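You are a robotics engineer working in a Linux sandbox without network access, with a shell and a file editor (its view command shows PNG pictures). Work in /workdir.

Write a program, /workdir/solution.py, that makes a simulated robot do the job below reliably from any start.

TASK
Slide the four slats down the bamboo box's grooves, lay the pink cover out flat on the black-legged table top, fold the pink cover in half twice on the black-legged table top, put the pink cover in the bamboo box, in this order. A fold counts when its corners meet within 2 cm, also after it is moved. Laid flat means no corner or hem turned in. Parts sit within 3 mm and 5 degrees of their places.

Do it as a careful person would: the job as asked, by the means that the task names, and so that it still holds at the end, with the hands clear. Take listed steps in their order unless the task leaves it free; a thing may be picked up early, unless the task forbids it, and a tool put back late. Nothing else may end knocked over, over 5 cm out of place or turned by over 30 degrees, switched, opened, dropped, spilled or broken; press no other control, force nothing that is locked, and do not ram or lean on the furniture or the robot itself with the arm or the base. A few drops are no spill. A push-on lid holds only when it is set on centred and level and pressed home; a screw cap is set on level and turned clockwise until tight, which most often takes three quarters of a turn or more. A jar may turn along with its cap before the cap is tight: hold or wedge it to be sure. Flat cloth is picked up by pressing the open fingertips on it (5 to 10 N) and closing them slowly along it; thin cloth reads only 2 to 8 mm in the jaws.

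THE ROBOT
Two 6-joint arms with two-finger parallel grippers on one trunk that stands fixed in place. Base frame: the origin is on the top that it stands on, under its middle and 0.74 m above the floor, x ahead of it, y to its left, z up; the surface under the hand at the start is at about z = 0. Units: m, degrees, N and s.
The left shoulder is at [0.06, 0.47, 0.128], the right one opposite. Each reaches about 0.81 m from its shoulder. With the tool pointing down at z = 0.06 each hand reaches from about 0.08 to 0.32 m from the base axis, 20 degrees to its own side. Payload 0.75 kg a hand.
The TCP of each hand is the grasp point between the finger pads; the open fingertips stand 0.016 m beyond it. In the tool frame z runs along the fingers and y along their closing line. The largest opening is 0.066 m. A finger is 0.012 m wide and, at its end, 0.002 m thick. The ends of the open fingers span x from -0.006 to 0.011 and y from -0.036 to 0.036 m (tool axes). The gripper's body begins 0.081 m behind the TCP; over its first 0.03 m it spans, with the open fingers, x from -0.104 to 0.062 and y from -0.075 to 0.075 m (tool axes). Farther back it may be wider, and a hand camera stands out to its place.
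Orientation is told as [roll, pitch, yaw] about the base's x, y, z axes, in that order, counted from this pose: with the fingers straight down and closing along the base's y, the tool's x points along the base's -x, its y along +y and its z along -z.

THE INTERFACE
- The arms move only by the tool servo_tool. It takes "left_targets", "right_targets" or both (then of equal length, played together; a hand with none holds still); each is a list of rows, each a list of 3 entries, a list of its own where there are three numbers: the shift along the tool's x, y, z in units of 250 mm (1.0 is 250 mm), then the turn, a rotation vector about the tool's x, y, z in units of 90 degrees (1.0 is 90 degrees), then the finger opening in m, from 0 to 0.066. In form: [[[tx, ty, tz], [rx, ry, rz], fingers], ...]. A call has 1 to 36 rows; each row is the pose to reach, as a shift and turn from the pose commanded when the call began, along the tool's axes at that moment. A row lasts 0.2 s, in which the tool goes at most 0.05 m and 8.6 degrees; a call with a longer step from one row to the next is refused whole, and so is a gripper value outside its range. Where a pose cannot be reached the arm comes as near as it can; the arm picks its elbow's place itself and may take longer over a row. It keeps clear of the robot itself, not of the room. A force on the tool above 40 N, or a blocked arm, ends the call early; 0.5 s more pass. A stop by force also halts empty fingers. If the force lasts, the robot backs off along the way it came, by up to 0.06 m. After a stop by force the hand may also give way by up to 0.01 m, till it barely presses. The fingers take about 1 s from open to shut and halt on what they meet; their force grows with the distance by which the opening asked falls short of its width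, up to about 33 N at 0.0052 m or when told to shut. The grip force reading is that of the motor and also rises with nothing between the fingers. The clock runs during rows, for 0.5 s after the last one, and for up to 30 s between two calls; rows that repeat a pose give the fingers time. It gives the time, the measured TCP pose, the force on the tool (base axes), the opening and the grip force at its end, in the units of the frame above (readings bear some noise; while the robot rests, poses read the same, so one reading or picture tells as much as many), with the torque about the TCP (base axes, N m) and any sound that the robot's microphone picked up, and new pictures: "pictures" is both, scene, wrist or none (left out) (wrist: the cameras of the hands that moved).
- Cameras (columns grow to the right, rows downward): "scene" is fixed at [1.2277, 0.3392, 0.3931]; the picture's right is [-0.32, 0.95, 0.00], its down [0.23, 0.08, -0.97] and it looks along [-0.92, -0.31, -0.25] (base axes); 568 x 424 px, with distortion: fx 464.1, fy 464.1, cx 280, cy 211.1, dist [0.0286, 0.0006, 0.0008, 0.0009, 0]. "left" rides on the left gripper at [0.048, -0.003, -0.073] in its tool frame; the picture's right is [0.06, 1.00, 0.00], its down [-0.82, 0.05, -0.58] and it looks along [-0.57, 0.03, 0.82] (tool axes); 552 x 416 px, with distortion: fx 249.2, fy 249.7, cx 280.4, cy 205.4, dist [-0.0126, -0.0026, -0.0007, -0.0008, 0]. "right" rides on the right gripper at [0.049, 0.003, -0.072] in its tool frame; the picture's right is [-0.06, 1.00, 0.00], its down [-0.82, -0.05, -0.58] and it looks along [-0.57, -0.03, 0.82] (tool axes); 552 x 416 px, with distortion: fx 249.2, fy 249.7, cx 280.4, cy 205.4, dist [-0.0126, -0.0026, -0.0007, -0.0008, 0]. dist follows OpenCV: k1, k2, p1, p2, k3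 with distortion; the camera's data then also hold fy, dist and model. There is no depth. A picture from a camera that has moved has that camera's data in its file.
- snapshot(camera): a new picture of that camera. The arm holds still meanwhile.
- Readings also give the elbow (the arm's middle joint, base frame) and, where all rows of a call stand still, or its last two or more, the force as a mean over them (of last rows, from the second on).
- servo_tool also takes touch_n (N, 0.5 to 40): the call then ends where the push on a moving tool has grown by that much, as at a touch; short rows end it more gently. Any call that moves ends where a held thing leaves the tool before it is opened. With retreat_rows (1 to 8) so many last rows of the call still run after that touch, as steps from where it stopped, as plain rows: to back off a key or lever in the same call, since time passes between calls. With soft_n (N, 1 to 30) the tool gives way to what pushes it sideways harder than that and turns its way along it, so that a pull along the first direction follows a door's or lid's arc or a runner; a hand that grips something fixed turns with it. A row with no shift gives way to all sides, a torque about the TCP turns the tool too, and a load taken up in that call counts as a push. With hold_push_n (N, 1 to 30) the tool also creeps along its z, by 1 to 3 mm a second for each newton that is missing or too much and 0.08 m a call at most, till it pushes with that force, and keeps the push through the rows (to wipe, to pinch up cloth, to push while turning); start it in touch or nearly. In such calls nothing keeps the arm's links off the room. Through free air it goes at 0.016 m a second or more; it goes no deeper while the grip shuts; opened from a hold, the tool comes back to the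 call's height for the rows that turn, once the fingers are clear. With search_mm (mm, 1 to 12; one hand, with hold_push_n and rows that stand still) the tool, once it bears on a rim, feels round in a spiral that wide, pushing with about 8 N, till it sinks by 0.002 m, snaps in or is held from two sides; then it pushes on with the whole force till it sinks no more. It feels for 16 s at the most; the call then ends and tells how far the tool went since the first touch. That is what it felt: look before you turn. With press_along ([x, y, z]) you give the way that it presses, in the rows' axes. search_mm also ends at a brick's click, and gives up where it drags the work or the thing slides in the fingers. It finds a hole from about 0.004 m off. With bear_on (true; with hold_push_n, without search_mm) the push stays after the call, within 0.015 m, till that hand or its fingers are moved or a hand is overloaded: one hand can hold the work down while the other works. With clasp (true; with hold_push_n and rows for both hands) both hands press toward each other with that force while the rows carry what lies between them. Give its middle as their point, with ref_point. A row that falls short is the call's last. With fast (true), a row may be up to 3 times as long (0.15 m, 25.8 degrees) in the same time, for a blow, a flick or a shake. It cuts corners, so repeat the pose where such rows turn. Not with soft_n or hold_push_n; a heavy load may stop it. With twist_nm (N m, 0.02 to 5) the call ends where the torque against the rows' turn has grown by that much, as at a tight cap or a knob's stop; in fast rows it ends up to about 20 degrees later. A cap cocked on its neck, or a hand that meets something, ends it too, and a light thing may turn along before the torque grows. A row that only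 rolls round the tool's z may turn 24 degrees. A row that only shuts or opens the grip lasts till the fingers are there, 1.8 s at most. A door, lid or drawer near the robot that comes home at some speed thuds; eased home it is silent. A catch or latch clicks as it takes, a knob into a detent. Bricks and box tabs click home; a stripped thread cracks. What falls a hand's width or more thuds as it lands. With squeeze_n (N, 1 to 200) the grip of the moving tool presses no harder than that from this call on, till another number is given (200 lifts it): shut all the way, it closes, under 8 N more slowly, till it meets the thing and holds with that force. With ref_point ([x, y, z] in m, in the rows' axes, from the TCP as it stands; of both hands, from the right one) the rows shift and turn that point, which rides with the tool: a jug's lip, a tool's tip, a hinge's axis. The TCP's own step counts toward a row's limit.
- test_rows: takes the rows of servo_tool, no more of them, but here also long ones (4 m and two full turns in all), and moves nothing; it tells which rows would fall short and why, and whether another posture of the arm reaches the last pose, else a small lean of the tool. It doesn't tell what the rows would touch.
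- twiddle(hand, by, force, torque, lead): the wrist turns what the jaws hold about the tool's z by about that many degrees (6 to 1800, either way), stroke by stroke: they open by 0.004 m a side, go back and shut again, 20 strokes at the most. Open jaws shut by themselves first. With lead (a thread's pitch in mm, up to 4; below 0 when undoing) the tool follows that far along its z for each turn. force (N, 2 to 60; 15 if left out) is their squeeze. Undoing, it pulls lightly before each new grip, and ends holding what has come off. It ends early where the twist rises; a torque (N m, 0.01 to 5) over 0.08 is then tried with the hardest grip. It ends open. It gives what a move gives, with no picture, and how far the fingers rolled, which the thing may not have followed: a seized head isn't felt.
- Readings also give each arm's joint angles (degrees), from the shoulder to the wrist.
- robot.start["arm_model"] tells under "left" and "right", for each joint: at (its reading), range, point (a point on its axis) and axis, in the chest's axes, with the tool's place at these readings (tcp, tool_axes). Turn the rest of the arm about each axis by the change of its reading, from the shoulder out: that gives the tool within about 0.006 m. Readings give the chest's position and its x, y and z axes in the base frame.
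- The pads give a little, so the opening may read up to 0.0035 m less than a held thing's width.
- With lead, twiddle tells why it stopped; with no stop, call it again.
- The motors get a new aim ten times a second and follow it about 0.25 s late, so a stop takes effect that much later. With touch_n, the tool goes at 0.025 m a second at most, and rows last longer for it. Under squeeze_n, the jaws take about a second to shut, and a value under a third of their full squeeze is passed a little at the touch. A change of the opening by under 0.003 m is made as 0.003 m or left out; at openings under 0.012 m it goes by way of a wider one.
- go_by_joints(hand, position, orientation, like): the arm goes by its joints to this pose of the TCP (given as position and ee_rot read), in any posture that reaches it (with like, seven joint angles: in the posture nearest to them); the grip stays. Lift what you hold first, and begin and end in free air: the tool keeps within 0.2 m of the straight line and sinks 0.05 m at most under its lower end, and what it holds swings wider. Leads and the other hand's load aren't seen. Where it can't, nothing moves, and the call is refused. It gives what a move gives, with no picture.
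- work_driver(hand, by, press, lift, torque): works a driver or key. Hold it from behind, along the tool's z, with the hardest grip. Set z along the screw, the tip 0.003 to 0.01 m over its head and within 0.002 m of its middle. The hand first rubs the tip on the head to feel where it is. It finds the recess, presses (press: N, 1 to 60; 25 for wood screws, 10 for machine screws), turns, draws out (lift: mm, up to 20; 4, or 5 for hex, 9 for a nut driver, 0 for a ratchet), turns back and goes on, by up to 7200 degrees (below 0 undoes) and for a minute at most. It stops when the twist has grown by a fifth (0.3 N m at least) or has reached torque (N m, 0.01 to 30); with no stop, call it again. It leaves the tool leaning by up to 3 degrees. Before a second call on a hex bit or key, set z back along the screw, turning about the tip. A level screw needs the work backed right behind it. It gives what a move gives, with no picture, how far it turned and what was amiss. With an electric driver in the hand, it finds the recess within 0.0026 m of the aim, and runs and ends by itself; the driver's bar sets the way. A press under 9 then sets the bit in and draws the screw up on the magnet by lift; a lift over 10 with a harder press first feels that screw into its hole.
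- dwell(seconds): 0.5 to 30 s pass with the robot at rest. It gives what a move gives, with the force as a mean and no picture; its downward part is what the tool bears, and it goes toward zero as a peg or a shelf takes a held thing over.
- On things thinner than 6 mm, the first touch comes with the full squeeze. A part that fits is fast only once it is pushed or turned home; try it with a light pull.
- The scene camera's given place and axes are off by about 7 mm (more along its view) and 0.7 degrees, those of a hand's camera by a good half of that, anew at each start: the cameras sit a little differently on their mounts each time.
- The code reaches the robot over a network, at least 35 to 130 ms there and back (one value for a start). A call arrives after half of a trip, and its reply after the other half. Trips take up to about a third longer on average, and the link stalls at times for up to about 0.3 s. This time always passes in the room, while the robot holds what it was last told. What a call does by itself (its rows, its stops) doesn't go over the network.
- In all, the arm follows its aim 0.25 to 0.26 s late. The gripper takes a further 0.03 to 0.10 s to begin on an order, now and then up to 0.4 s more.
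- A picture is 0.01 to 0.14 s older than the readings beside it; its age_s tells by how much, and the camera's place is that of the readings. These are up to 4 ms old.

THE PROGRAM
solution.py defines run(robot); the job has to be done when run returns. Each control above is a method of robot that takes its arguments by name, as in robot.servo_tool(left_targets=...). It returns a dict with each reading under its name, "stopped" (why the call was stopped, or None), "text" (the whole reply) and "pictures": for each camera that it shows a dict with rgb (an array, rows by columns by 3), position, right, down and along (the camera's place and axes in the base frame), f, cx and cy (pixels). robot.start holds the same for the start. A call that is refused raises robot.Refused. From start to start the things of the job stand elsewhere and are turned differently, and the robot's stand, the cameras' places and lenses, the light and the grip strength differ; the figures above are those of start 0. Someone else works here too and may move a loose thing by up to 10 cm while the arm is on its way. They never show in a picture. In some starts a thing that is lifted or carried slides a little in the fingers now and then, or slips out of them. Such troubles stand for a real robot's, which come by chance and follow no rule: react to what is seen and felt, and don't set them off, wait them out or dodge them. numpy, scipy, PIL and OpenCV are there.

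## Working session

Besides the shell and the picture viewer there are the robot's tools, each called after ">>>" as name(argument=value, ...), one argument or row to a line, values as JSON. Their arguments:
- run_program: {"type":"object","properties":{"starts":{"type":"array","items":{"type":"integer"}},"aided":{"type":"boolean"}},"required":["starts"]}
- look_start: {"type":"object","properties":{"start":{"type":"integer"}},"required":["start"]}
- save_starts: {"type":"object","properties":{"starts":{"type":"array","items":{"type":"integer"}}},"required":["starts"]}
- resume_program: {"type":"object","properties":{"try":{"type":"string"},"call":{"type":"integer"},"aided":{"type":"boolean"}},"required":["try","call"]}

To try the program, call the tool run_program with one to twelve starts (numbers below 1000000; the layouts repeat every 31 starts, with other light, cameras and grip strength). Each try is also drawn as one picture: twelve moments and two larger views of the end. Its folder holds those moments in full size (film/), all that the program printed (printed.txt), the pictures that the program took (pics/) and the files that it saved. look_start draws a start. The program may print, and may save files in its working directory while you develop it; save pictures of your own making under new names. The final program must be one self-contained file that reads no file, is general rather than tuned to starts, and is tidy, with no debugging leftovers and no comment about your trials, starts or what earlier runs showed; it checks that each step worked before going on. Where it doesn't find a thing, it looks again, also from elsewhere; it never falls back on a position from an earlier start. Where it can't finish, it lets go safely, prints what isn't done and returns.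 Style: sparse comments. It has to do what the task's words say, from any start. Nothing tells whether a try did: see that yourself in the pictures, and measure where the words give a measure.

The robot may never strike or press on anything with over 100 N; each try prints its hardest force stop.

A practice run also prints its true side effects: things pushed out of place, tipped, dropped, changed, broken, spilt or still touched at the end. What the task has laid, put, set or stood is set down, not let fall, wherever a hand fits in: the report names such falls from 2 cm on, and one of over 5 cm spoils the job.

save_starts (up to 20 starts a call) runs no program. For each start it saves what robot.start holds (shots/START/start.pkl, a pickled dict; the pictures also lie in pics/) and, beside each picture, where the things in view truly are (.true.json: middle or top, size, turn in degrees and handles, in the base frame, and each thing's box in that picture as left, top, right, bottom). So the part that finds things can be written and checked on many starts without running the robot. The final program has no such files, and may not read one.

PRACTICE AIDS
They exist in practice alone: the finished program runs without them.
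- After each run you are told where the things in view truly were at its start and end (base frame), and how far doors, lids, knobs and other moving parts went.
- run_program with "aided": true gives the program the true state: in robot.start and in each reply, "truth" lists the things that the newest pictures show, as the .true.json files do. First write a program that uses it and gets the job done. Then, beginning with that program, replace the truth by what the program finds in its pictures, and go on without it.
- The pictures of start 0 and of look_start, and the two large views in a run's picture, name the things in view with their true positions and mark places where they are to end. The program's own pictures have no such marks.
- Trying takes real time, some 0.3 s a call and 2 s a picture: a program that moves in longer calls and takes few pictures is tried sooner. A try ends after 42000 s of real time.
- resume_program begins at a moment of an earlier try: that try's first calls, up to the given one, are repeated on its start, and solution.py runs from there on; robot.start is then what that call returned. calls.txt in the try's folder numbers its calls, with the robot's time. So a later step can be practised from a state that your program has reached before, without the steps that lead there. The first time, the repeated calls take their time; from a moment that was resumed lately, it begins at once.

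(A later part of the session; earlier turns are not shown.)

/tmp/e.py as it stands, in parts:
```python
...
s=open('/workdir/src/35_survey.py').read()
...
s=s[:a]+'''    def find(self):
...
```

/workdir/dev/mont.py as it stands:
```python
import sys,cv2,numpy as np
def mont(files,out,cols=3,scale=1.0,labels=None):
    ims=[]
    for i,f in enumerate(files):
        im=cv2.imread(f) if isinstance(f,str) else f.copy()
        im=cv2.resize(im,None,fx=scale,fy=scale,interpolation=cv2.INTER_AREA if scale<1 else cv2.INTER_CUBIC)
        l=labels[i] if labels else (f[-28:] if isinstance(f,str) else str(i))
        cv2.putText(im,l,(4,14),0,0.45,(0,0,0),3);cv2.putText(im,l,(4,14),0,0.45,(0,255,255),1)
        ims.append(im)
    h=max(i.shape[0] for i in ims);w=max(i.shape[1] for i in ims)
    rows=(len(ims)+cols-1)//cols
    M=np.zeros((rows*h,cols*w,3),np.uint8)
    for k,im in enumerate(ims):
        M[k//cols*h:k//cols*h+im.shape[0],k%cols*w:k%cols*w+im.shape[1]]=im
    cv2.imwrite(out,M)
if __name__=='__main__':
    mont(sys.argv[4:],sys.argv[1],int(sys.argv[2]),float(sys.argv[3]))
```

```bash
cd /workdir && cat src/60_cloth.py
```

```text
# ---------------------------------------------------------------- the cover

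BODY = np.array([(x, y, z) for x in np.arange(-0.1, 0.07, 0.02) for y in np.arange(-0.07, 0.08, 0.02)
                 for z in (-0.085, -0.11, -0.135) if min(abs(x), abs(y)) < 0.035])


def leaning(p, yaw, *leans):
    """Shut fingertips at p, the hand leaning toward each level vector by its length in degrees."""
    T = tool((0, 0, 0), yaw) @ shift(z=-TIP)
    for lean in leans:
        T = pose(R=rot(np.cross(UP, np.radians(lean)))) @ T
    return pose(p) @ T


def reaching(arm, p, yaw, lean=np.zeros(3), need=8):
    """The same, leaning toward the shoulder as much more or less as the joints need."""
    home = unit(flat(arm.shoulder - p))
    for extra in sorted(np.arange(-30, 80, 1.5), key=abs):
        T = leaning(p, yaw, lean + extra * home)
        if arm.margin(T) > need:
            break
    return T


class Bite:
    """One fingertip pins the cloth while the other comes in along the table and gathers up its edge."""
    # layers to take (0: just the top one of several) -> opening, depth from the edge, push, greatest lean, the pin's creep
    KINDS = {0: (0.03, 0.042, 6, 0, 0), 1: (0.044, 0.035, 6, 3, 0.003), 2: (0.054, 0.043, 8, 6, 0.008), 4: (OPEN, 0.058, 10, 20, 0)}

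    def __init__(self, arm, edge, inward, yaw, layers, tilt=0.0, wider=0.0):
        self.arm, self.inward, self.layers = arm, inward, layers
        self.width, self.depth, self.push, self.lean, self.creep = np.add(self.KINDS[layers], (wider, wider, 0, 0, 0)).tolist()
        self.pin = edge + self.depth * inward + (0.003 * layers or 0.02) * UP
        self.yaw = wrap(yaw + wrap(heading(inward) + 90 - yaw, 180))
        self.side = np.cross(UP, inward) * np.sign(np.cross(UP, inward) @ (arm.shoulder - self.pin))
        for self.tilt in np.arange(tilt, 46, 1.5):
            self.start = self.at(self.width)
            self.margin = min(map(arm.margin, (self.start, self.at(0.005), shift(z=0.03) @ self.start)))
            if self.margin > 6:
                break
        self.body = carry(self.start, BODY)

    def at(self, width):
        """The pose at this opening; the hand leans more as it shuts, to keep the outer fingertip down."""
        lean = min(self.lean, math.degrees(0.003 * self.layers / width))
        T = leaning(self.pin, self.yaw, self.tilt * self.side, -lean * self.inward)
        return T @ shift(y=-np.sign(T[:3, 1] @ self.inward) * width / 2)

    def left_behind(self, view):
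        """Whether a layer still lies where the edge was taken up."""
        spots = flat(self.pin) - np.outer(np.linspace(0.005, self.depth - 0.018, 6), self.inward) + 0.005 * UP
        uv = view.pixels(spots)[None]
        cloth = sample(tints(view), uv)[0, :, 0] > 0.17
        log('LEFT', self.arm.name, np.round(sample(tints(view), uv)[0, :, 0], 2), sample(view.hidden, uv)[0].astype(int)); im = view.rgb[..., ::-1].copy(); [cv2.circle(im, tuple(u), 2, (0, 255, 0), 1) for u in uv[0].astype(int).tolist()]; show('left', im)  #D
        return cloth.mean() > 0.4


class Cloth:
    """Spreads the cover in the lane between the box and the rack, folds it there and stows it."""
    NEAR = 0.125
    # layers -> the bites' distance from the sides, the hands' tilt, and how far short, aside and slack the edge is set down
    FOLDS = {1: (0.015, 0, -0.004, 0.0072, 0.005), 2: (0.024, 27, -0.0005, 0.0065, 0)}

    def __init__(self, rig, site):
        self.rig, self.site = rig, site
        self.giver, self.taker = site.nearest['rack'], site.nearest['box']
        self.lane = (site.places['box'] + site.places['rack'])[1, 3] / 2
        self.lays, self.misses, self.limit, self.way = 0, 0, 0.018, None

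    def look(self, z):
        rig, views, cover = self.rig, [], None
        for x, y, height, tilt in ((0.31, 0.25, 0.37, 16), (0.24, 0.25, 0.37, 25), (0.38, 0.25, 0.3, 12),
                                   (0.31, 0.25, 0.26, -12), (0.3, 0.4, 0.28, -12)):
            rig.move({a: tool((x, self.lane + y * a.side, height), -90 * a.side, -tilt) for a in rig.arms}, grip=OPEN, hold=2)
            if rig.stopped not in (None, 'out of reach'):
                rig.park()
                continue
            views += [rig.look(a) for a in rig.arms]
            cover = Cover(views, z)
            if cover.found and cover.unseen.sum() < 3:
                break
        if not (cover and cover.found):
            raise Failed('the cover was not found')
        seen({0.004: 'flat%d' % self.lays, 0.009: 'fold1', 0.018: 'fold2'}[z], cover, views, self)  #D
        return cover

    def make_room(self):
        """Slides the empty rack a little aside if the cover would not lie flat between it and the box."""
        rig, arm, side = self.rig, self.giver, self.giver.side
        rack = self.site.places['rack'] @ turn(yaw=180 * (self.site.places['rack'][0, 0] < 0))
        square = np.array([(1, 1, 0), (1, -1, 0), (-1, 1, 0), (-1, -1, 0)])
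        edge = (side * carry(rack, square * [*RACK_HALF, 0])[:, 1]).min()
        wall = (side * carry(self.site.places['box'], square * BOX_HALF)[:, 1]).max()
        need = min(0.035, SIDE + 0.06 - (edge - wall))
        log('ROOM', r1([edge * 1e3, wall * 1e3, need * 1e3]))  #D
        if need > 0.008:
            spot = rack @ shift(-side * 0.035 * np.clip(heading(rack[:3, 0]) / 10, -1, 1), -side * (RACK_HALF[1] + 0.015), 0.012)
            T = spot @ leaning((0, 0, 0), 0)
            rig.move({arm: [shift(z=0.1) @ T, T]}, grip=0.0)
            rig.move({arm: shift(y=side * (0.017 + need)) @ T}, step=0.008)
            rig.move({arm: [shift(y=side * need) @ T, shift(y=side * need, z=0.1) @ T]})
            edge += need
        self.lane = side * min((edge + wall) / 2, wall + SIDE / 2 + 0.035)

    def pinch(self, bites):
        """Takes the cover up a little way; with several layers, checks that none has stayed down."""
        rig, arms = self.rig, [b.arm for b in bites]
        above = {b.arm: shift(z=0.014) @ b.start for b in bites}
        rig.move({a: [shift(z=0.04) @ T, T] for a, T in above.items()}, grip={b.arm: b.width for b in bites})
        rig.settle(above, 0.002, tries=3)
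        rig.move({b.arm: shift(z=0.001) @ b.start for b in bites}, step=0.004)
        shut = np.clip(np.arange(-4 if bites[0].layers else -13, 11) / 9, 0, 1)
        plans = {b.arm: [(pose(s * b.creep * b.inward) @ b.at(b.width + (0.005 - b.width) * s) @ inv(b.start) @ b.arm.aim,
                          b.width * (1 - g), b.arm.lean, b.arm.goal) for s, g in zip(shut[1:], shut)] for b in bites}
        if not rig.play(plans, 0.0, dict(hold_push_n=bites[0].push)):
            rig.grip({a: 0.0 for a in arms})
        log('PINCH', [(b.arm.name, b.arm.width, round(b.tilt), round(b.margin), r1((carry(b.arm.pose, (0, 0, TIP)) - b.pin) * 1e3)) for b in bites])  #D

        def lifted(z, inward):
            return {b.arm: reaching(b.arm, flat(b.pin) + inward * b.inward + z * UP, b.yaw, b.tilt * b.side) for b in bites}

        if min(a.width for a in arms) > EMPTY:
            if bites[0].layers < 2:
                return True
            self.follow([lifted(0.03, 0.006), lifted(0.065, 0.03)], step=0.015, hold=1)
            if not any([b.left_behind(rig.look(b.arm)) for b in bites]):
                return True
        rig.move(lifted(0.018, -0.004), step=0.012, trust=0)
        self.release({b.arm: -b.inward for b in bites}, 0.03)
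        return False

    def follow(self, goals, **options):
        """Carries the cover along a path of poses for each hand."""
        log('margins', [[round(a.margin(g[a])) for g in goals] for a in goals[0]])  #D
        self.rig.move({a: [g[a] for g in goals] for a in goals[0]}, trust=0, **options)
        if min(a.width for a in goals[0]) < EMPTY or self.rig.stopped not in (None, 'out of reach'):
            raise Slipped

    def release(self, ways, width=0.024):
        """Opens a little and rises away along these level vectors, which lets the gathered edge drop open."""
        self.rig.grip({a: [0.013, width, width] for a in ways})
        self.rig.move({a: [pose(0.008 * u + 0.015 * UP) @ a.goal, pose(0.02 * u + 0.04 * UP) @ a.goal, shift(z=0.07) @ a.goal]
                       for a, u in ways.items()}, step=0.012, trust=0)

    def both(self, middle, half, yaw=0.0, tilt=0.0, lean=0.0):
        """Poses in which the two hands hold a hem taut and level."""
        F = pose(middle) @ turn(yaw=yaw)
        return {a: F @ shift(y=half * a.side) @ turn(pitch=lean) @ leaning((0, 0, 0), -90 * a.side, (0, tilt * a.side, 0))
                for a in self.rig.arms}

    def hems(self, cover, layered):
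        """Pairs of bites on one hem, the most promising first, with half their span and how far that is off centre."""
        options, tips = [], cover.tips()
        for i, j in itertools.permutations(tips, 2):
            length = (j - i) % len(cover.outline) * cover.STEP
            if not 0.16 < length < SIDE + 0.08:
                continue
            kinks = sum(tips[k] > 70 for k in cover.run(i, 0.04, length - 0.04) if k in tips)
            hemmed = cover.hem[cover.run(i, 0, length)].mean()
            if cover.is_oblong() and (kinks or hemmed < 0.4):
                continue
            merit = 4 * hemmed - 12 * max(0, abs(length - SIDE) - 0.015) - 3 * kinks
            spots, whole = [], length > 0.24
            for k, way in ((i, 1), (j, -1)):
                clean = 65 < tips[k] < 110 and cover.hem[cover.run(k, -0.03, 0.03)].mean() > 0.9
                inset = 0.015 + 0.015 * layered if clean else 0.07 if whole else 0.025
                point, inward = cover.line(cover.run(k, way * max(0.01, inset - 0.03), way * (inset + 0.04)))
                along = way * np.cross(inward, UP)
                edge = point + along * (inset - along @ (point - cover.outline[k]))
                merit += 0.5 * clean + cover.hem[cover.run(k, way * (inset - 0.015), way * (inset + 0.015))].mean()
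                spots.append((edge, inward, inset))
            for sense in (1, -1):
                left, right = spots[::sense]
                span = left[0] - right[0] + 0.04 * (left[1] - right[1])
                tilt = np.clip(270 * (0.245 - np.linalg.norm(span)), 0, 30)
                if np.linalg.norm(span) > 0.12 and unit(span)[1] > (0.1 if np.linalg.norm(span) > 0.2 else 0.7):
                    bites = [Bite(a, edge, inward, heading(sense * inward) - 90 * a.side, 0 if layered else 1, tilt,
                                  0.003 * self.misses) for a, (edge, inward, _) in zip(self.rig.arms, (left, right))]
                    clearance = np.linalg.norm(bites[0].body[:, None] - bites[1].body, axis=2).min()
                    if clearance > 0.03 and all(b.margin > 6 and self.roomy(b) for b in bites):
                        cost = sum(b.tilt for b in bites) / 100 - unit(span)[1] - 0.1 * sense - merit
                        apart = SIDE - left[2] - right[2] if whole else np.linalg.norm(span)
                        options.append((cost, bites, apart / 2, 0.7 * (right[2] - left[2])))
        options.sort(key=lambda o: o[0])
        log('HEMS', [(round(-m, 2), [r1(b.pin[:2] * 1e3) + [round(b.yaw)] for b in bs], round(h, 3)) for m, bs, h, _ in options[:3]])  #D
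        return [o[1:] for o in options]

    def roomy(self, bite, inside=False):
        """Whether the hand keeps off the robot's trunk and the box, or off its walls if the fingers may go inside."""
        T = inv(self.site.places['box']) @ bite.start
        out = np.abs(carry(T, [(0, y * (bite.width / 2 + 0.025), 0) for y in (-1, 1)])[:, :2]).max(1)
        body, camera = (np.linalg.norm(np.maximum(np.abs(carry(T, P)) - [BOX_HALF, BOX_HALF, POST_TOP], 0), axis=-1).min()
                        for P in (BODY, bite.arm.lens[:3, 3]))
        return ((out.min() > BOX_HALF + 0.008 or inside and out.max() < POST_IN) and body > 0.004 and camera > 0.018
                and np.linalg.norm(bite.body[:, :2], axis=1).min() > 0.05)

    def lay(self, bites, half, aside):
        """Hangs the cover up by one hem and trails it out along the lane."""
        y, least = self.lane + aside, 270 * (0.245 - 2 * half)
        self.follow([{b.arm: reaching(b.arm, b.pin + 0.045 * UP, b.yaw, b.tilt * b.side) for b in bites}], step=0.02)
        x = (bites[0].pin[0] + bites[1].pin[0]) / 2
        self.follow([self.both((0.4 * x + 0.07, y, 0.23), half - 0.002, 0, max(20, least)),
                     self.both((0.08, y, 0.37), half, 0, 32)], hold=3, step=0.03)
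        peek(self.rig, 'hang')  #D
        path = [self.both((x, y, z), half, 0, max(tilt, least), lean) for x, z, tilt, lean in
                ((0.12, 0.345, 30, 0), (0.22, 0.27, 25, 0), (0.34, 0.15, 12, 3), (0.44, 0.05, 3, 3), (0.49, 0.016, 0, 3))]
        self.follow(path[:2], step=0.025)
        self.follow(path[2:], step=0.02, hold=1)
        log('LAID', [(a.width, r1((a.pose - a.goal)[:3, 3] * 1e3)) for a in self.rig.arms])  #D
        self.release({a: np.array([0.5, 0, 0]) for a in self.rig.arms}, 0.03)

    def is_flat(self, cover):
        c = cover.corners()
        edges = np.roll(c, -1, 0) - c
        sides = np.linalg.norm(edges, axis=1)
        dent = (np.cross(edges[:, None] / sides[:, None, None], cover.outline - c[:, None])[..., 2]).min(0).max()
        distances = np.linalg.norm(cover.outline[:, None] - c, axis=2)
        turned_in = (cover.read(cover.white, cover.outline + 0.028 * cover.inward) > 0.5) & (distances.min(1) > 0.03)
        log('FLAT', r1(sides * 1e3), round(cover.area / SIDE ** 2, 3), r1(dent * 1e3), r1(distances.min(0).max() * 1e3), int((~cover.hem).sum()), int(turned_in.sum()), r1(heading(edges[1] - edges[3])))  #D
        return (sides.min() > SIDE - 0.014 and cover.area > 0.965 * SIDE ** 2 and dent < 0.013
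                and distances.min(0).max() < 0.008 and (~cover.hem).sum() < 10 and turned_in.sum() < 4)

    def inspect(self, cover, watched):
        """Each hand's camera looks straight down on one corner of the folded cover."""
        c = cover.corners()
        self.rig.move({a: vantage(c[watched[a]] + cover.z * UP, -90 * a.side, 22, 0.18) if a in watched else a.rest
                       for a in self.rig.arms}, grip=OPEN, hold=2)
        return [layer_corners(self.rig.look(a), cover.outward(k), cover.z) for a, k in watched.items()]

    def corners_meet(self, cover, watched):
        return all(np.linalg.norm(P[:, None] - P, axis=2).max() < self.limit for P in self.inspect(cover, watched))

    def pat(self, cover, k):
        """Presses the curled top corner down onto the others with the slanting back of a finger."""
        rig, arm, out = self.rig, self.taker, cover.outward(k)
        tip = self.inspect(cover, {arm: k})[0][0] - STACK * UP
        stack(rig, 'before %d' % (cover.z * 1e3), tip)  #D
        for spot in tip + np.outer((0.012, 0.009, 0.006), out):
            if not POST_IN - 0.01 < np.abs(carry(inv(self.site.places['box']), spot)[:2]).max() < BOX_HALF + 0.02:
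                high, low = (reaching(arm, spot + z * UP, heading(out) - 90, -15 * out) for z in (0.055, 0.002))
                rig.move({arm: [shift(z=0.03) @ high, high]}, grip=0.0)
                rig.settle({arm: high}, 0.0015, tries=3)
                rig.move({arm: [low, low, low, high]}, step=0.006)
                stack(rig, 's')  #D
        rig.move({arm: shift(z=0.05) @ arm.goal})

    def is_folded(self, cover, before, folds):
        """Whether the top layer is whole, and its near corners lie on those that were on top before."""
        misses, share = (cover.face() - before.face())[:2], cover.top.sum() * cover.CELL ** 2 * 2 ** folds / SIDE ** 2
        log('FOLDED', folds, round(cover.area * 2 ** folds / SIDE ** 2, 3), round(share, 3), r1(misses[:, :2] * 1e3))  #D
        return (share > 0.7 and cover.area * 2 ** folds < 1.2 * SIDE ** 2 and np.linalg.norm(misses, axis=1).max() < self.limit
                and self.corners_meet(cover, {a: k for k, a in enumerate(self.rig.arms) if k >= folds - 1}))

    def spread(self, cover):
        layered = cover.area < 0.65 * SIDE ** 2 and self.lays > 0 and (cover.is_oblong() or self.lays % 3 == 0)
        options = self.hems(cover, layered)[:3]
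        rank, self.misses = self.misses, self.misses + 1
        if rank >= len(options):
            self.fetch(cover, rank - len(options))
            return
        bites, half, aside = options[rank]
        if self.pinch(bites):
            self.lays, self.misses = self.lays + 1, 0
            self.lay(bites, half, aside)

    def fetch(self, cover, rank):
        """One hand takes the cover where it can, best at a corner, hangs it up and trails it out across the lane."""
        arm = min(self.rig.arms, key=lambda a: np.linalg.norm(a.shoulder - cover.middle))
        tips, bites = cover.tips(), []
        places = [*tips, *range(0, len(cover.outline), 12)]
        for k in sorted(places, key=lambda k: -(k in tips) - 2 * cover.hem[cover.run(k, -0.04, 0.04)].mean()):
            bite = Bite(arm, cover.outline[k] + 0.012 * (cover.inward[k] + UP), cover.inward[k], -90 * arm.side, 0, wider=0.02)
            if bite.margin > 6 and self.roomy(bite, True) and cover.read(cover.mask, bite.pin)[0] > 0.5:
                bites.append(bite)
        if not bites:
            raise Failed('the cover lies out of reach')
        bite = bites[rank % len(bites)]
        log('FETCH', arm.name, len(bites), r1(bite.pin * 1e3), round(bite.yaw))  #D
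        self.rig.move({a: a.rest for a in self.rig.arms})
        if self.pinch([bite]):
            self.misses = 0
            way = [(bite.pin + [0.25, self.lane, 0.7]) / 2] + [(x, self.lane + y * arm.side, z) for x, y, z in (
                (0.2, -0.08, 0.52), (0.2, -0.1, 0.38), (0.29, 0.02, 0.2), (0.41, 0.15, 0.02))]
            path = [{arm: reaching(arm, p, -70 * arm.side)} for p in way]
            self.follow([{arm: reaching(arm, bite.pin + 0.1 * UP, bite.yaw)}] + path[:2], step=0.025, hold=3)
            peek(self.rig, 'fetch')  #D
            self.follow(path[2:], step=0.025)
            self.release({arm: np.zeros(3)}, 0.03)

    def land(self, path, way):
        """Follows a path slowly, making up on its last leg for how far the hands lag or sag before it."""
        self.follow(path[:-1], step=0.015, hold=1)
        misses = {a: (a.pose - a.goal)[:3, 3] for a in path[-1]}
        across = np.cross(UP, way)
        drift = np.mean(list(misses.values()), 0) @ across
        last = {a: pose(across * (misses[a] @ across - drift) - misses[a]) @ T for a, T in path[-1].items()}
        self.follow([last], step=0.01, hold=1)
        log('DOWN', [(a.width, r1(misses[a] * 1e3), r1((a.pose - T)[:3, 3] * 1e3)) for a, T in path[-1].items()])  #D

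    def fold(self, cover, layers):
        """Both hands bring the far edge onto the near one.

        The outer layer falls short in the second fold, so the first one is set a little aside to share that out."""
        inset, tilt, short, aside, slack = self.FOLDS[layers]
        c = cover.corners()
        far, near = unit(c[3] - c[2]), unit(c[0] - c[1])
        back, out = np.cross(UP, far), np.cross(near, UP)
        bites = [Bite(a, cover.rim(p - inset * a.side * far, back), back, -90 * a.side, layers, tilt)
                 for a, p in zip(self.rig.arms, (c[3], c[2]))]
        if not self.pinch(bites):
            return False
        peek(self.rig, 'bit%d' % layers)  #D
        start, half = flat(bites[0].pin + bites[1].pin) / 2, np.linalg.norm(bites[0].pin - bites[1].pin) / 2 + 0.001
        end = (c[0] + c[1]) / 2 + (bites[0].depth + short) * out + aside * near
        path = [self.both(start + s * (end - start) + (z + 0.012 * s * (layers - 1)) * UP, half - slack * s * s,
                          heading(s * (out + back) - back), tilt, -lean)
                for s, z, lean in ((0.025, 0.03, 0), (0.125, 0.07, 0), (0.29, 0.12, 0), (0.5, 0.142, 0), (0.72, 0.125, 10),
                                   (0.87, 0.075, 15), (0.94, 0.04, 17), (1, 0.02, 17))]
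        self.follow(path[layers - 1:4], step=0.025)
        peek(self.rig, 'apex%d' % layers)  #D
        self.land(path[4:], out)
        peek(self.rig, 'down%d' % layers)  #D
        self.release({a: -out for a in self.rig.arms})
        return True

    def turn_strip(self, cover):
        """Presses on both ends of the once folded cover and slides it round to lie lengthwise."""
        rig, c = self.rig, cover.corners()
        along = max(c[0] + c[3] - c[1] - c[2], c[0] + c[1] - c[2] - c[3], key=np.linalg.norm)
        start, yaw, goal = c.mean(0), heading(along) - 90, np.array([self.NEAR + SIDE / 2, -0.035, 0])

        def at(s, z):
            F = pose(start + s * (goal - start)) @ turn(yaw=yaw + s * wrap(90 - yaw))
            return {a: reaching(a, carry(F, (-0.04 * a.side, 0.138 * a.side, z)), heading(F[:3, 0]) - 90 * a.side)
                    for a in rig.arms}

        rig.move({a: [at(0, 0.06)[a], at(0, 0.02)[a]] for a in rig.arms}, grip=0.0)
        rig.move(at(0, 0.008), step=0.004)
        rig.move({a: [at(s, 0.008)[a] for s in np.clip(np.arange(-2, 31) / 30, 0, 1)] for a in rig.arms}, trust=0, hold_push_n=5)
        rig.move({a: shift(z=0.06) @ a.goal for a in rig.arms}, step=0.015)

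    def stow(self, cover):
        """One hand takes all four corners, and trails the folded cover into the box along its diagonal."""
        rig, arm, out = self.rig, self.taker, -cover.outward(1)
        rig.move({self.giver: self.giver.rest, arm: vantage(self.site.places['box'][:3, 3], 90, 10, 0.3)}, hold=2)
        self.site.sight(arm, 'box')
        bite = Bite(arm, cover.corners()[1], out, 135, 4)
        if not self.pinch([bite]):
            return False
        pin = flat(bite.pin)
        self.follow([{arm: reaching(arm, pin + s * out + z * UP, bite.yaw)}
                     for s, z in ((0.06, 0.15), (0.11, 0.23), (0.11, 0.3))], step=0.018)
        peek(rig, 'shang')  #D
        box = self.site.places['box']
        way = self.way = max(((box @ turn(yaw=45 + 90 * k))[:3, 0] for k in range(4)), key=lambda v: v @ out)
        yaw = bite.yaw + wrap(heading(way) - heading(out))
        end = box[:3, 3] + FLOOR * UP + (bite.depth - SIDE / 8 ** 0.5 - 0.007) * way
        path = [{arm: reaching(arm, end + s * way + z * UP, yaw, -lean * way)} for s, z, lean in
                ((0.17, 0.295, 0), (0.205, 0.235, 0), (0.15, 0.19, 0), (0.08, 0.125, 5), (0.025, 0.06, 8), (0, 0.028, 8))]
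        self.follow(path[:1], step=0.025, hold=4)
        self.follow(path[1:2], step=0.02, hold=3)
        self.follow(path[2:], step=0.012, hold=1)
        self.release({arm: -0.3 * way}, 0.03)
        return True

    def neaten(self):
        """Pats the corners down again, and tells whether they are still together and the cover lies inside the walls."""
        rig, arm, box, views = self.rig, self.taker, self.site.places['box'], []
        for yaw, x in ((90, 0), (0, 0.02), (0, -0.03)):
            rig.move({arm: vantage(box[:3, 3] + [x, 0, 0.02], yaw, 5, 0.31)}, grip=OPEN, hold=2)
            views.append(rig.look(arm))
        cover = Cover(views, FLOOR + STACK)
        if not cover.found:
            return False
        seen('end', cover, views, self)  #D
        log('INBOX', r1(np.abs(carry(inv(box), cover.outline)[:, :2]).max(0) * 1e3), round(cover.area * 4 / SIDE ** 2, 3))  #D
        if np.abs(carry(inv(box), cover.outline)[:, :2]).max() > GROOVE_AT + 0.008 or abs(4 * cover.area / SIDE ** 2 - 1.03) > 0.15:
            return False
        corner = (cover.corners() @ self.way).argmin()
        self.pat(cover, corner)
        return self.corners_meet(cover, {arm: corner})

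    def put_down(self):
        """Sets down what the hands still hold."""
        holding = [a for a in self.rig.arms if a.opening == 0 and a.width > EMPTY]
        if holding:
            self.rig.move({a: shift(z=0.05 - a.pose[2, 3]) @ a.pose for a in holding}, step=0.02)
        self.release({a: np.zeros(3) for a in self.rig.arms}, 0.03)

    def run(self):
        """Checks each step by the next look at the cover, and begins afresh where one has gone wrong."""
        self.make_room()
        folds, before = 0, None
        for _ in range(120):
            cover = self.look((0.004, 0.009, STACK)[folds])
            if before is not None and not self.is_folded(cover, before, folds):
                folds, self.limit = 0, self.limit + 0.0003
            before, c = None, cover.corners()
            try:
                if folds == 0 and not self.is_flat(cover):
                    self.spread(cover)
                elif folds == 1 and np.linalg.norm(c[0] - c[1]) > np.linalg.norm(c[1] - c[2]):
                    self.turn_strip(cover)
                elif folds < 2:
                    if self.fold(cover, folds + 1):
                        folds, before = folds + 1, cover
                else:
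                    self.pat(cover, 1)
                    if self.stow(cover):
                        if self.neaten():
                            return
                        folds, self.limit = 0, self.limit + 0.0003
            except Slipped:
                log('SLIPPED', self.rig.stopped, [a.width for a in self.rig.arms])  #D
                self.put_down()
                folds = 0
        raise Failed('the cover would not fold')
```

```bash
cd /workdir && cat src/50_sight.py && ls runs/083_start152 runs/083_start152/pics | tail -40 && ls runs/083_start152/film
```

```text
# ---------------------------------------------------------------- the cover in pictures

SIDE, HEM, STACK, EMPTY = 0.376, 0.011, 0.018, 0.0022


def tints(view, dark=0.45):
    """Per pixel, how much bluer than the wood it is and how much paler than the cover's pink."""
    colour = np.log(view.image + 8)
    red, blue = colour[..., 0] - colour[..., 1], colour[..., 2] - colour[..., 1]
    lit = view.image[..., 0] > dark * np.median(view.image[..., 0][view.hidden < 0.5])
    clear = lit & (view.hidden < 0.5)
    wood = clear & (np.abs(blue - np.percentile(blue[clear], 25)) < 0.06)
    blue = (blue - np.median(blue[wood])) * lit
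    pink = clear & (blue > 0.14) & (red > np.median(red[wood]) + 0.02)
    pale = (np.median(red[pink]) if pink.sum() > 200 else 1.0) - red
    return np.dstack([blue, pale]).astype(np.float32)


def largest(mask, weights):
    """The connected part of a mask that holds the most weight, with its holes filled."""
    count, labels = cv2.connectedComponents(mask.astype(np.uint8), connectivity=4)
    best = np.bincount(labels.ravel(), (weights * mask).ravel(), count).argmax()
    contours, _ = cv2.findContours(((labels == best) & (mask > 0)).astype(np.uint8), cv2.RETR_EXTERNAL, cv2.CHAIN_APPROX_NONE)
    return cv2.drawContours(np.zeros(mask.shape, np.uint8), contours, -1, 1, -1)


def bends(P, span):
    """Degrees by which a closed line turns left at each point, taken over this many points each way."""
    before, after = P - np.roll(P, span, 0), np.roll(P, -span, 0) - P
    return np.degrees(np.arctan2(np.cross(before, after)[:, 2], (before * after).sum(1)))


def layer_corners(view, out, z):
    """The layers' corners that show from right above, the top one first; they point along out."""
    tint = cv2.GaussianBlur(tints(view, 0.2), (0, 0), 0.7)
    cloth = (tint[..., 0] > 0.14) & (view.hidden < 0.5)
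    pink = cv2.morphologyEx((cloth & (tint[..., 1] < 0.11)).astype(np.uint8), cv2.MORPH_OPEN, disc(3))

    def rim(mask):
        contour = max(cv2.findContours(largest(mask, pink), cv2.RETR_EXTERNAL, cv2.CHAIN_APPROX_NONE)[0], key=len)
        return view.ground(contour[:, 0], z)

    face, P = rim(pink), rim(cv2.morphologyEx(cloth.astype(np.uint8), cv2.MORPH_OPEN, disc(1)))
    top = face[(face @ out).argmax()] + 1.55 * HEM * out
    bend, chord = bends(P, 5), np.roll(P, -5, 0) - np.roll(P, 5, 0)
    sharp = (bend > 45) & (bend >= np.max([np.roll(bend, k) for k in range(-4, 5)], 0))
    sharp &= np.abs(chord @ out) < 0.5 * np.linalg.norm(chord, axis=1)
    corners = np.vstack([top, P[sharp & (np.linalg.norm(P - top, axis=1) < np.where(bends(P, 12) > 45, 0.05, 0.028))]])
    gap_seen(view, P, face, corners)  #D
    return corners


class Cover:
    """The cover from above, pieced together from several views as if it lay at height z."""
    CELL, STEP, ORIGIN, SIZE = 0.00125, 0.0025, np.array([-0.05, -0.62, 0.0]), (600, 880)

    def __init__(self, views, z):
        self.z, cells = z, np.dstack([*np.indices(self.SIZE), np.zeros(self.SIZE)])
        points = self.ORIGIN + self.CELL * cells + z * UP
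        nearest, tint = np.full(self.SIZE, np.inf), np.zeros((*self.SIZE, 2), np.float32)
        for view in views:
            uv, distance = view.pixels(points), np.linalg.norm(points - view.T[:3, 3], axis=2)
            better = view.inside(uv) & (sample(view.hidden, uv) < 0.01) & (distance < nearest)
            nearest[better], tint[better] = distance[better], sample(tints(view), uv)[better]
        cloth = tint[..., 0] > 0.12
        self.pink = cv2.morphologyEx((cloth & (tint[..., 1] < 0.11)).astype(np.uint8), cv2.MORPH_OPEN, disc(2))
        self.white = (cloth & (tint[..., 1] >= 0.11)).astype(np.uint8)
        cloth = cv2.morphologyEx(cloth * cv2.dilate(self.pink, disc(24)), cv2.MORPH_OPEN, disc(1))
        self.mask = largest(cv2.morphologyEx(cloth, cv2.MORPH_CLOSE, disc(2)), self.pink)
        self.area = self.mask.sum() * self.CELL ** 2
        self.found = (self.mask & self.pink).sum() * self.CELL ** 2 > 0.004
        if self.found:
            self.outline, self.top = self.trace(self.mask), largest(self.pink, self.mask)
            self.middle = self.ORIGIN + self.CELL * cells[self.mask > 0].mean(0)
            self.inward = np.cross(UP, np.roll(self.outline, -4, 0) - np.roll(self.outline, 4, 0))
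            self.inward /= np.linalg.norm(self.inward, axis=1, keepdims=True) + 1e-9
            self.hem = sum(self.read(self.white, self.outline + k * self.inward) for k in (0.003, 0.005, 0.007, 0.009)) > 1.5
            self.unseen = self.read(np.isinf(nearest), self.outline - 0.005 * self.inward) > 0.5

    def read(self, image, points):
        cells = (np.reshape(points, (1, -1, 3)) - self.ORIGIN) / self.CELL
        return sample(image.astype(np.float32), cells[..., 1::-1])[0]

    def trace(self, mask):
        """Evenly spaced points round a mask, counterclockwise."""
        contour = max(cv2.findContours(mask, cv2.RETR_EXTERNAL, cv2.CHAIN_APPROX_NONE)[0], key=len)[:, 0, ::-1]
        P = self.ORIGIN + self.CELL * np.c_[contour, np.zeros(len(contour))]
        P = sum(np.roll(P, k, 0) for k in range(-2, 3)) / 5
        P = P[::int(np.sign(np.cross(P, np.roll(P, -1, 0))[:, 2].sum()))]
        s = np.r_[0, np.cumsum(np.linalg.norm(np.diff(P, axis=0), axis=1))]
        return np.column_stack([np.interp(np.arange(0, s[-1], self.STEP), s, p) for p in P.T])

    def run(self, start, first, last):
        """Indices of the outline from first to last metres past a start."""
        return (start + np.arange(round(min(first, last) / self.STEP), round(max(first, last) / self.STEP) + 1)) % len(self.outline)

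    def tips(self):
        """The outline's convex bends, as index -> degrees."""
        bend = bends(self.outline, 10)
        return {i: bend[i] for i in np.flatnonzero(bend > 45) if bend[self.run(i, -0.03, 0.03)].argmax() == 12}

    def line(self, indices):
        """A point on this piece of the outline and its inward normal."""
        P = self.outline[indices]
        along = np.linalg.svd(P - P.mean(0))[2][0]
        return P.mean(0), np.cross(UP, along * np.sign(along @ (P[-1] - P[0])))

    def corners(self, outline=None):
        """Near left, near right, far right and far left corner of the oblong that holds all layers."""
        P = self.outline if outline is None else outline
        yaw = wrap(cv2.minAreaRect(1000 * self.outline[:, :2].astype(np.float32))[2], 90)
        corners = []
        for k in range(4):
            F = turn(yaw=yaw + 90 * k + 90)
            local = carry(inv(F), P)
            near = local[np.linalg.norm(local - local[local.sum(1).argmax()], axis=1) < 0.045]
            corners.append(carry(F, np.percentile(near, 90, axis=0)))
        return np.array(corners)

    def outward(self, k):
        """The way that this corner points."""
        c = self.corners()
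        return unit(unit(c[k] - c[k - 1]) + unit(c[k] - c[k - 3]))

    def is_oblong(self):
        c = self.corners()
        return self.area > 0.9 * np.cross(c[2] - c[0], c[3] - c[1])[2] / 2

    def face(self):
        """The corners of the top layer's pink, inside its hem."""
        return self.corners(self.trace(self.top))

    def rim(self, point, inward):
        """The outermost place of the outline in line with this point."""
        d = self.outline - point
        d = d[(np.abs(d @ np.cross(UP, inward)) < 0.012) & (np.abs(d @ inward) < 0.03)]
        return point + inward * ((d @ inward).min() + 0.001 if len(d) else 0.0)
911_left.json
911_left.png
912_right.json
912_right.png
926_left.json
926_left.png
927_right.json
927_right.png
941_left.json
941_left.png
942_right.json
942_right.png
955_left.json
955_left.png
956_right.json
956_right.png
958_left.json
958_left.png
959_right.json
959_right.png
965_left.json
965_left.png
966_right.json
966_right.png
974_left.json
974_left.png
975_right.json
975_right.png
982_left.json
982_left.png
983_right.json
983_right.png
985_left.json
985_left.png
986_right.json
986_right.png
988_right.json
988_right.png
990_right.json
990_right.png
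00_0s.png
01_62s.png
02_116s.png
03_192s.png
04_301s.png
05_466s.png
06_731s.png
07_908s.png
08_1126s.png
09_1397s.png
10_1734s.png
11_2135s.png
```

```bash
cd /workdir && cat dev/build.sh && cat exp/quiet.py && ls dev exp
```

```text
#!/bin/bash
# build.sh [final | extra.py]
cd /workdir
if [ "$1" = final ]; then cat src/*.py | grep -v '#D$' > solution.py
else cat src/*.py $1 dev/hook.py > solution.py; fi
python3 -m py_compile solution.py; cat src/*.py dev/hook.py > dev/lib.py
_run1 = run
def run(robot):
    globals()['peek'] = lambda *a, **k: None
    _run1(robot)
dev:
40_slats_v1.txt
al0.py
al1.py
al2.py
al_a.pkl
al_b.pkl
an1.py
an2.py
an3.py
base0.py
bi.py
build.sh
c.sh
cal.pkl
cal1.pkl
cal_010_1.pkl
cal_010_15.pkl
cal_010_2.pkl
cal_010_9.pkl
cases_011_start1.pkl
cases_011_start15.pkl
cases_011_start2.pkl
cases_011_start9.pkl
cases_012_start15.pkl
cases_012_start2.pkl
cases_012_start3.pkl
cases_012_start4.pkl
cases_012_start5.pkl
cases_012_start6.pkl
cg.py
cl.py
crop.py
e1.py
e2.py
e3.py
e4.py
e5.py
ed.py
f1.py
f2.py
fd.py
fs.py
hid.py
hook.py
hull.py
hunt.py
kin0.py
l.sh
lib.py
lint.py
m.png
m2.png
m_left.png
m_right.png
mc.py
mont.py
mv.py
plot.py
ps.py
r.sh
replay.py
resume.py
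resume2.py
rl.sh
ro.py
sd.py
sl.py
sl2.py
so.py
ss.py
st.py
state.py
t1.py
t10.py
t11.py
t12.py
t13.py
t14.py
t15.py
t16.py
t17.py
t18.py
t19.py
t2.py
t20.py
t21.py
t22.py
t23.py
t24.py
t3.py
t30.py
t31.py
t32.py
t33.py
t34.py
t4.py
t40.py
t41.py
t42.py
t43.py
t44.py
t45.py
t46.py
t47.py
t5.py
t6.py
t7.py
t8.py
t9.py
tops.sh
ts.py
util.py
v.sh
vis0.py
zs.py

exp:
c0.py
c1.py
c2.py
c3.py
c4.py
c5.py
c6.py
c7.py
c8.py
c9.py
d0.py
d1.py
d2.py
e0.py
e1.py
f0.py
f1.py
f2.py
full.py
g1.py
g2.py
g3.py
g4.py
h0.py
h1.py
i1.py
i2.py
i3.py
inject.py
k0.py
k1.py
k2.py
k3.py
k4.py
k5.py
kk.py
loop.py
loop2.py
none.py
p1.py
quiet.py
r115.py
r117.py
same.py
self.py
slats.py
tstow.py
where.py
```

```bash
cd /workdir && ls runs/083_start152/pics/*.png | sed 's/.*\///' | sort -n | tail -14; tail -5 runs/083_start152/calls.txt; cat dev/hook.py; cat dev/util.py | head -60; ls runs/083_start152
```

```text
975_right.png
982_left.png
983_right.png
985_left.png
986_right.png
988_right.png
990_right.png
1006_right.png
1014_right.png
1022_right.png
1024_right.png
1026_right.png
1028_right.png
1043_right.png
976 2128.0 s snapshot
977 2128.9 s servo_tool
978 2129.9 s servo_tool
979 2131.5 s servo_tool
980 2135.0 s servo_tool
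import pickle as _pk, time as _tm
_LOG = []; _DBG = []
def r1(v): return [round(float(x), 1) for x in np.ravel(v)]
def log(*a):
    _DBG.append(' '.join(str(x) for x in a))
def show(name, im):
    cv2.imwrite(f'd_{len(_LOG):03d}_{name}.png', im)
def draw(fit, k=1):
    v = fit.view
    im = cv2.resize(v.rgb[..., ::-1], None, fx=k, fy=k, interpolation=cv2.INTER_CUBIC)
    ok = fit.shape.visible(carry(inv(fit.T), v.T[:3, 3]))
    for u in v.pixels(carry(fit.T, fit.shape.P[ok])): cv2.circle(im, tuple(int(round(x)) for x in (u + .5) * k - .5), 0 if k < 3 else 1, (255, 255, 0), -1)
    return im
def truth(name):
    for kind, kw, rep in _LOG[::-1]:
        t = [x for x in rep.get('truth', []) if x['name'] == name and 'top' not in x]
        if t or rep.get('pictures'): return t
    return []
class _Rec:
    def __init__(s, robot):
        s.r = robot; s.start = robot.start; s.Refused = robot.Refused; _LOG.append(('start', {}, dict(robot.start)))
    def __getattr__(s, n):
        def f(**kw):
            rep = getattr(s.r, n)(**kw); _LOG.append((n, kw, dict(rep)))
            if n == 'snapshot': log('  snap', len(_LOG) - 1, kw['camera'])
            return rep
        return f
_run = run
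def run(robot):
    t0 = _tm.time()
    try: _run(_Rec(robot))
    except Exception:
        import traceback; log(traceback.format_exc()); print(traceback.format_exc()[-120:])
    finally:
        log('real time', round(_tm.time() - t0), 'cpu', round(_tm.process_time()))
        open('dbg.txt', 'w').write('\n'.join(_DBG) + '\n')
        for n, kw, rep in _LOG:
            if rep.get('pictures'): rep['pictures'] = {c: dict(p, rgb=cv2.imencode('.png', np.asarray(p['rgb']))[1]) for c, p in rep['pictures'].items()}
        _pk.dump(_LOG, open('log.pkl', 'wb'))
_MARKS = {}
_BASE = globals().get('_BASE', 0)
def mark(name, rig, site, **extra):
    arms = {a.name: dict(a.__dict__) for a in rig.arms}
    _MARKS[name] = dict(call=_BASE + len(_LOG) - 1, arms=arms, places=dict(site.places), walls=list(site.walls), slots=list(site.slots),
                        nearest={n: a.name for n, a in site.nearest.items()}, extra=extra)
    log('MARK', name, _MARKS[name]['call'])
    _pk.dump(_MARKS, open('marks.pkl', 'wb'))
def restore(robot, st):
    rig = Rig.__new__(Rig); rig.robot = robot; rig.stopped = None
    for n, d in st['arms'].items():
        a = Arm.__new__(Arm); a.__dict__.update(d); a.rest = tool((0.3, 0.38 * a.side, 0.24)); setattr(rig, n, a)
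    rig.arms = [rig.left, rig.right]
    site = Site(rig); site.places = dict(st['places']); site.walls = list(st['walls']); site.slots = list(st['slots'])
    site.nearest = {n: getattr(rig, a) for n, a in st['nearest'].items()}
    return rig, site
def cloth_truth(tag=''):
    t = truth('pink cover')
    if t:
        log('TRUE', tag, (np.array(t[0]['own_corners']) * 1e3).round().astype(int).tolist(), t[0]['lies_open'], t[0]['top_z'], {k: v for k, v in t[0].items() if k not in ('name', 'centre', 'corners', 'own_corners', 'lies_open', 'top_z', 'box')})
        return np.array(t[0]['own_corners'])
def film(rig, tag, cams=('scene',)):
    for c in cams[::-1]:
        p = rig.robot.snapshot(camera=c)['pictures'][c]
        show(tag + '_' + c, np.asarray(p['rgb'])[..., 2::-1])
    return cloth_truth(tag)
def peek(rig, tag, cams=('scene',)):
    return film(rig, tag, cams)
def top_view(cover, views, z=0.005, box=(0.06, 0.56, -0.31, 0.21), res=0.00125):
    X, Y = np.meshgrid(np.arange(box[0], box[1], res), np.arange(box[2], box[3], res), indexing='ij')
    G = np.stack([X, Y, 0 * X + z], -1); im = np.zeros(G.shape, np.uint8); near = np.full(X.shape, np.inf)
    for v in views:
        uv, d = v.pixels(G), np.linalg.norm(G - v.T[:3, 3], axis=2)
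        ok = v.inside(uv) & (sample(v.hidden, uv) < 0.01) & (d < near)
        near[ok] = d[ok]; im[ok] = sample(v.rgb, uv)[ok][:, ::-1]
    px = lambda p: (int(round((p[1] - box[2]) / res)), int(round((p[0] - box[0]) / res)))
    for p, h in zip(cover.outline[::2], cover.hem[::2]): cv2.circle(im, px(p), 0, (0, 160, 0) if h else (0, 0, 255), -1)
    return im, px
def seen(tag, cover, views, cloth):
    im, px = top_view(cover, views, cover.z, *([(0.06, 0.56, -0.62, -0.1)] if tag == 'end' else [])); c = cover.corners()
    if tag == 'fold1' and np.linalg.norm(c[0] - c[1]) < np.linalg.norm(c[1] - c[2]): tag = 'turned'
    t = cloth_truth(tag)
    log('SEEN', tag, len(views), (cover.corners()[:, :2] * 1e3).round().astype(int).tolist(), (cover.face()[:, :2] * 1e3).round().astype(int).tolist())
    if t is not None:
        for p in t: cv2.circle(im, px(p), 3, (255, 0, 0), 1)
    show('top_' + tag, im[::-1, ::-1].copy())
    keep(tag, views, t, cloth)
    mark(tag, cloth.rig, cloth.site, lane=cloth.lane)
def stray_seen(S, rig, site):
    out = []
    for v, m in zip(S.views, S.maps):
        im = v.rgb[..., ::-1].copy(); im[m > 0.5] = im[m > 0.5] // 2 + [0, 100, 0]; im[np.abs(m) < 0.05] //= 2
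        for u in v.pixels(carry(S.T, slat_shape(v, S.T).P)): cv2.circle(im, tuple(u.round().astype(int).tolist()), 1, (255, 255, 0), -1)
        out.append(im[:300, 60:500])
    show('stray', np.hstack(out[:4]))
    ts = sorted(truth('side slat'), key=lambda t: np.linalg.norm(S.T[:3, 3] - t['centre']))[:1]
    log('CLOSE', S.support.round(2), r1(S.T[:3, 3] * 1e3), [(r1((S.T[:3, 3] - t['centre']) * 1e3), round(wrap(heading(S.T[:3, 0]) - t['yaw'], 180), 1), round(abs(wrap(math.degrees(math.acos(S.T[2, 2])), 180))), round(abs(wrap(t['tilt'], 180)))) for t in ts])
    mark('stray%d' % len(_MARKS), rig, site)
def keep(tag, views, t, cloth, **more):
    vs = [dict(png=cv2.imencode('.png', v.rgb)[1], T=v.T, K=v.K, dist=v.dist, hidden=cv2.imencode('.png', v.hidden.astype(np.uint8))[1]) for v in views]
    _pk.dump(dict(tag=tag, views=vs, truth=t, box=cloth.site.places['box'], **more), open(f'k_{len(_LOG):04d}_{tag}.pkl', 'wb'))
def unkeep(f):
    d = _pk.load(open(f, 'rb')); out = []
    for x in d['views']:
        v = View.__new__(View); v.rgb = cv2.imdecode(x['png'], 1); v.T, v.K, v.dist = x['T'], x['K'], x['dist']
        v.hidden = cv2.imdecode(x['hidden'], 0).astype(np.float32); v.image = cv2.GaussianBlur(v.rgb.astype(np.float32), (0, 0), 0.7)
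        v.height, v.width = v.rgb.shape[:2]; out.append(v)
    d['views'] = out
    return d
def truth_now():
    t = truth('pink cover')
    return np.array(t[0]['own_corners']) if t else None
def gap_seen(view, P, face, corners):
    im = cv2.resize(view.rgb[..., ::-1], None, fx=2, fy=2, interpolation=cv2.INTER_CUBIC); px = lambda p: tuple(((view.pixels(p) + .5) * 2).round().astype(int).tolist())
    for p in np.vstack([P[::3], face[::3]]): cv2.circle(im, px(p), 0, (0, 160, 0), -1)
    for p in corners: cv2.circle(im, px(p), 5, (0, 0, 255), 1)
    t = truth_now()
    if t is not None:
        for p in t: cv2.circle(im, px(p), 2, (255, 0, 0), -1)
    g = np.linalg.norm(corners[:, None] - corners, axis=2).max()
    log('GAP', round(g * 1e3, 1), r1((corners[1:] - corners[0])[:, :2] * 1e3))
    globals()['_GAPIM'] = cv2.getRectSubPix(im, (220, 220), tuple(map(float, px(corners[0]))))
    if _LOG: show('gap', _GAPIM)
def stack(rig, tag, tip=None):
    if 'truth' not in rig.robot.start: return
    rig.robot.snapshot(camera='scene')
    c = truth_now()
    if c is None: return
    c = c * 1e3; c = c[np.argsort(c[:, 2])]
    log('STACK', tag, 'z', c[:, 2].round().astype(int).tolist(), 'xy', (c[1:, :2] - c[0, :2]).round().astype(int).tolist(), '3d %.1f' % np.linalg.norm(c[:, None] - c, axis=2).max(), 'tb %.1f' % np.linalg.norm(c[0] - c[3]), '' if tip is None else r1(tip[:2] * 1e3 - c[3, :2]))
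import sys; sys.path.insert(0,'/workdir/dev')
from lib import *
import lib, pickle, json, glob, time
from mont import mont
np.set_printoptions(precision=4, suppress=True, linewidth=170)
def load(d):
    L=pickle.load(open(f'/workdir/runs/{d}/log.pkl','rb'))
    for e in L:
        for p in (e[-1].get('pictures') or {}).values():
            if p['rgb'].ndim<3: p['rgb']=cv2.imdecode(p['rgb'],1)
    return L
def mkview(arm,pic):
    return View(pic,arm)
calls.txt
film
film.png
pics
printed.txt
solution.py
```

```bash
cd /workdir && python3 -c "
import cv2,numpy as np
ims=[cv2.imread('runs/083_start152/pics/%s.png'%n) for n in ['988_right','990_right','1022_right','1026_right','1028_right','1043_right']]
cv2.imwrite('dev/m.png',np.vstack([np.hstack(ims[:3]),np.hstack(ims[3:])]))
"
```

```text
(no output)
```

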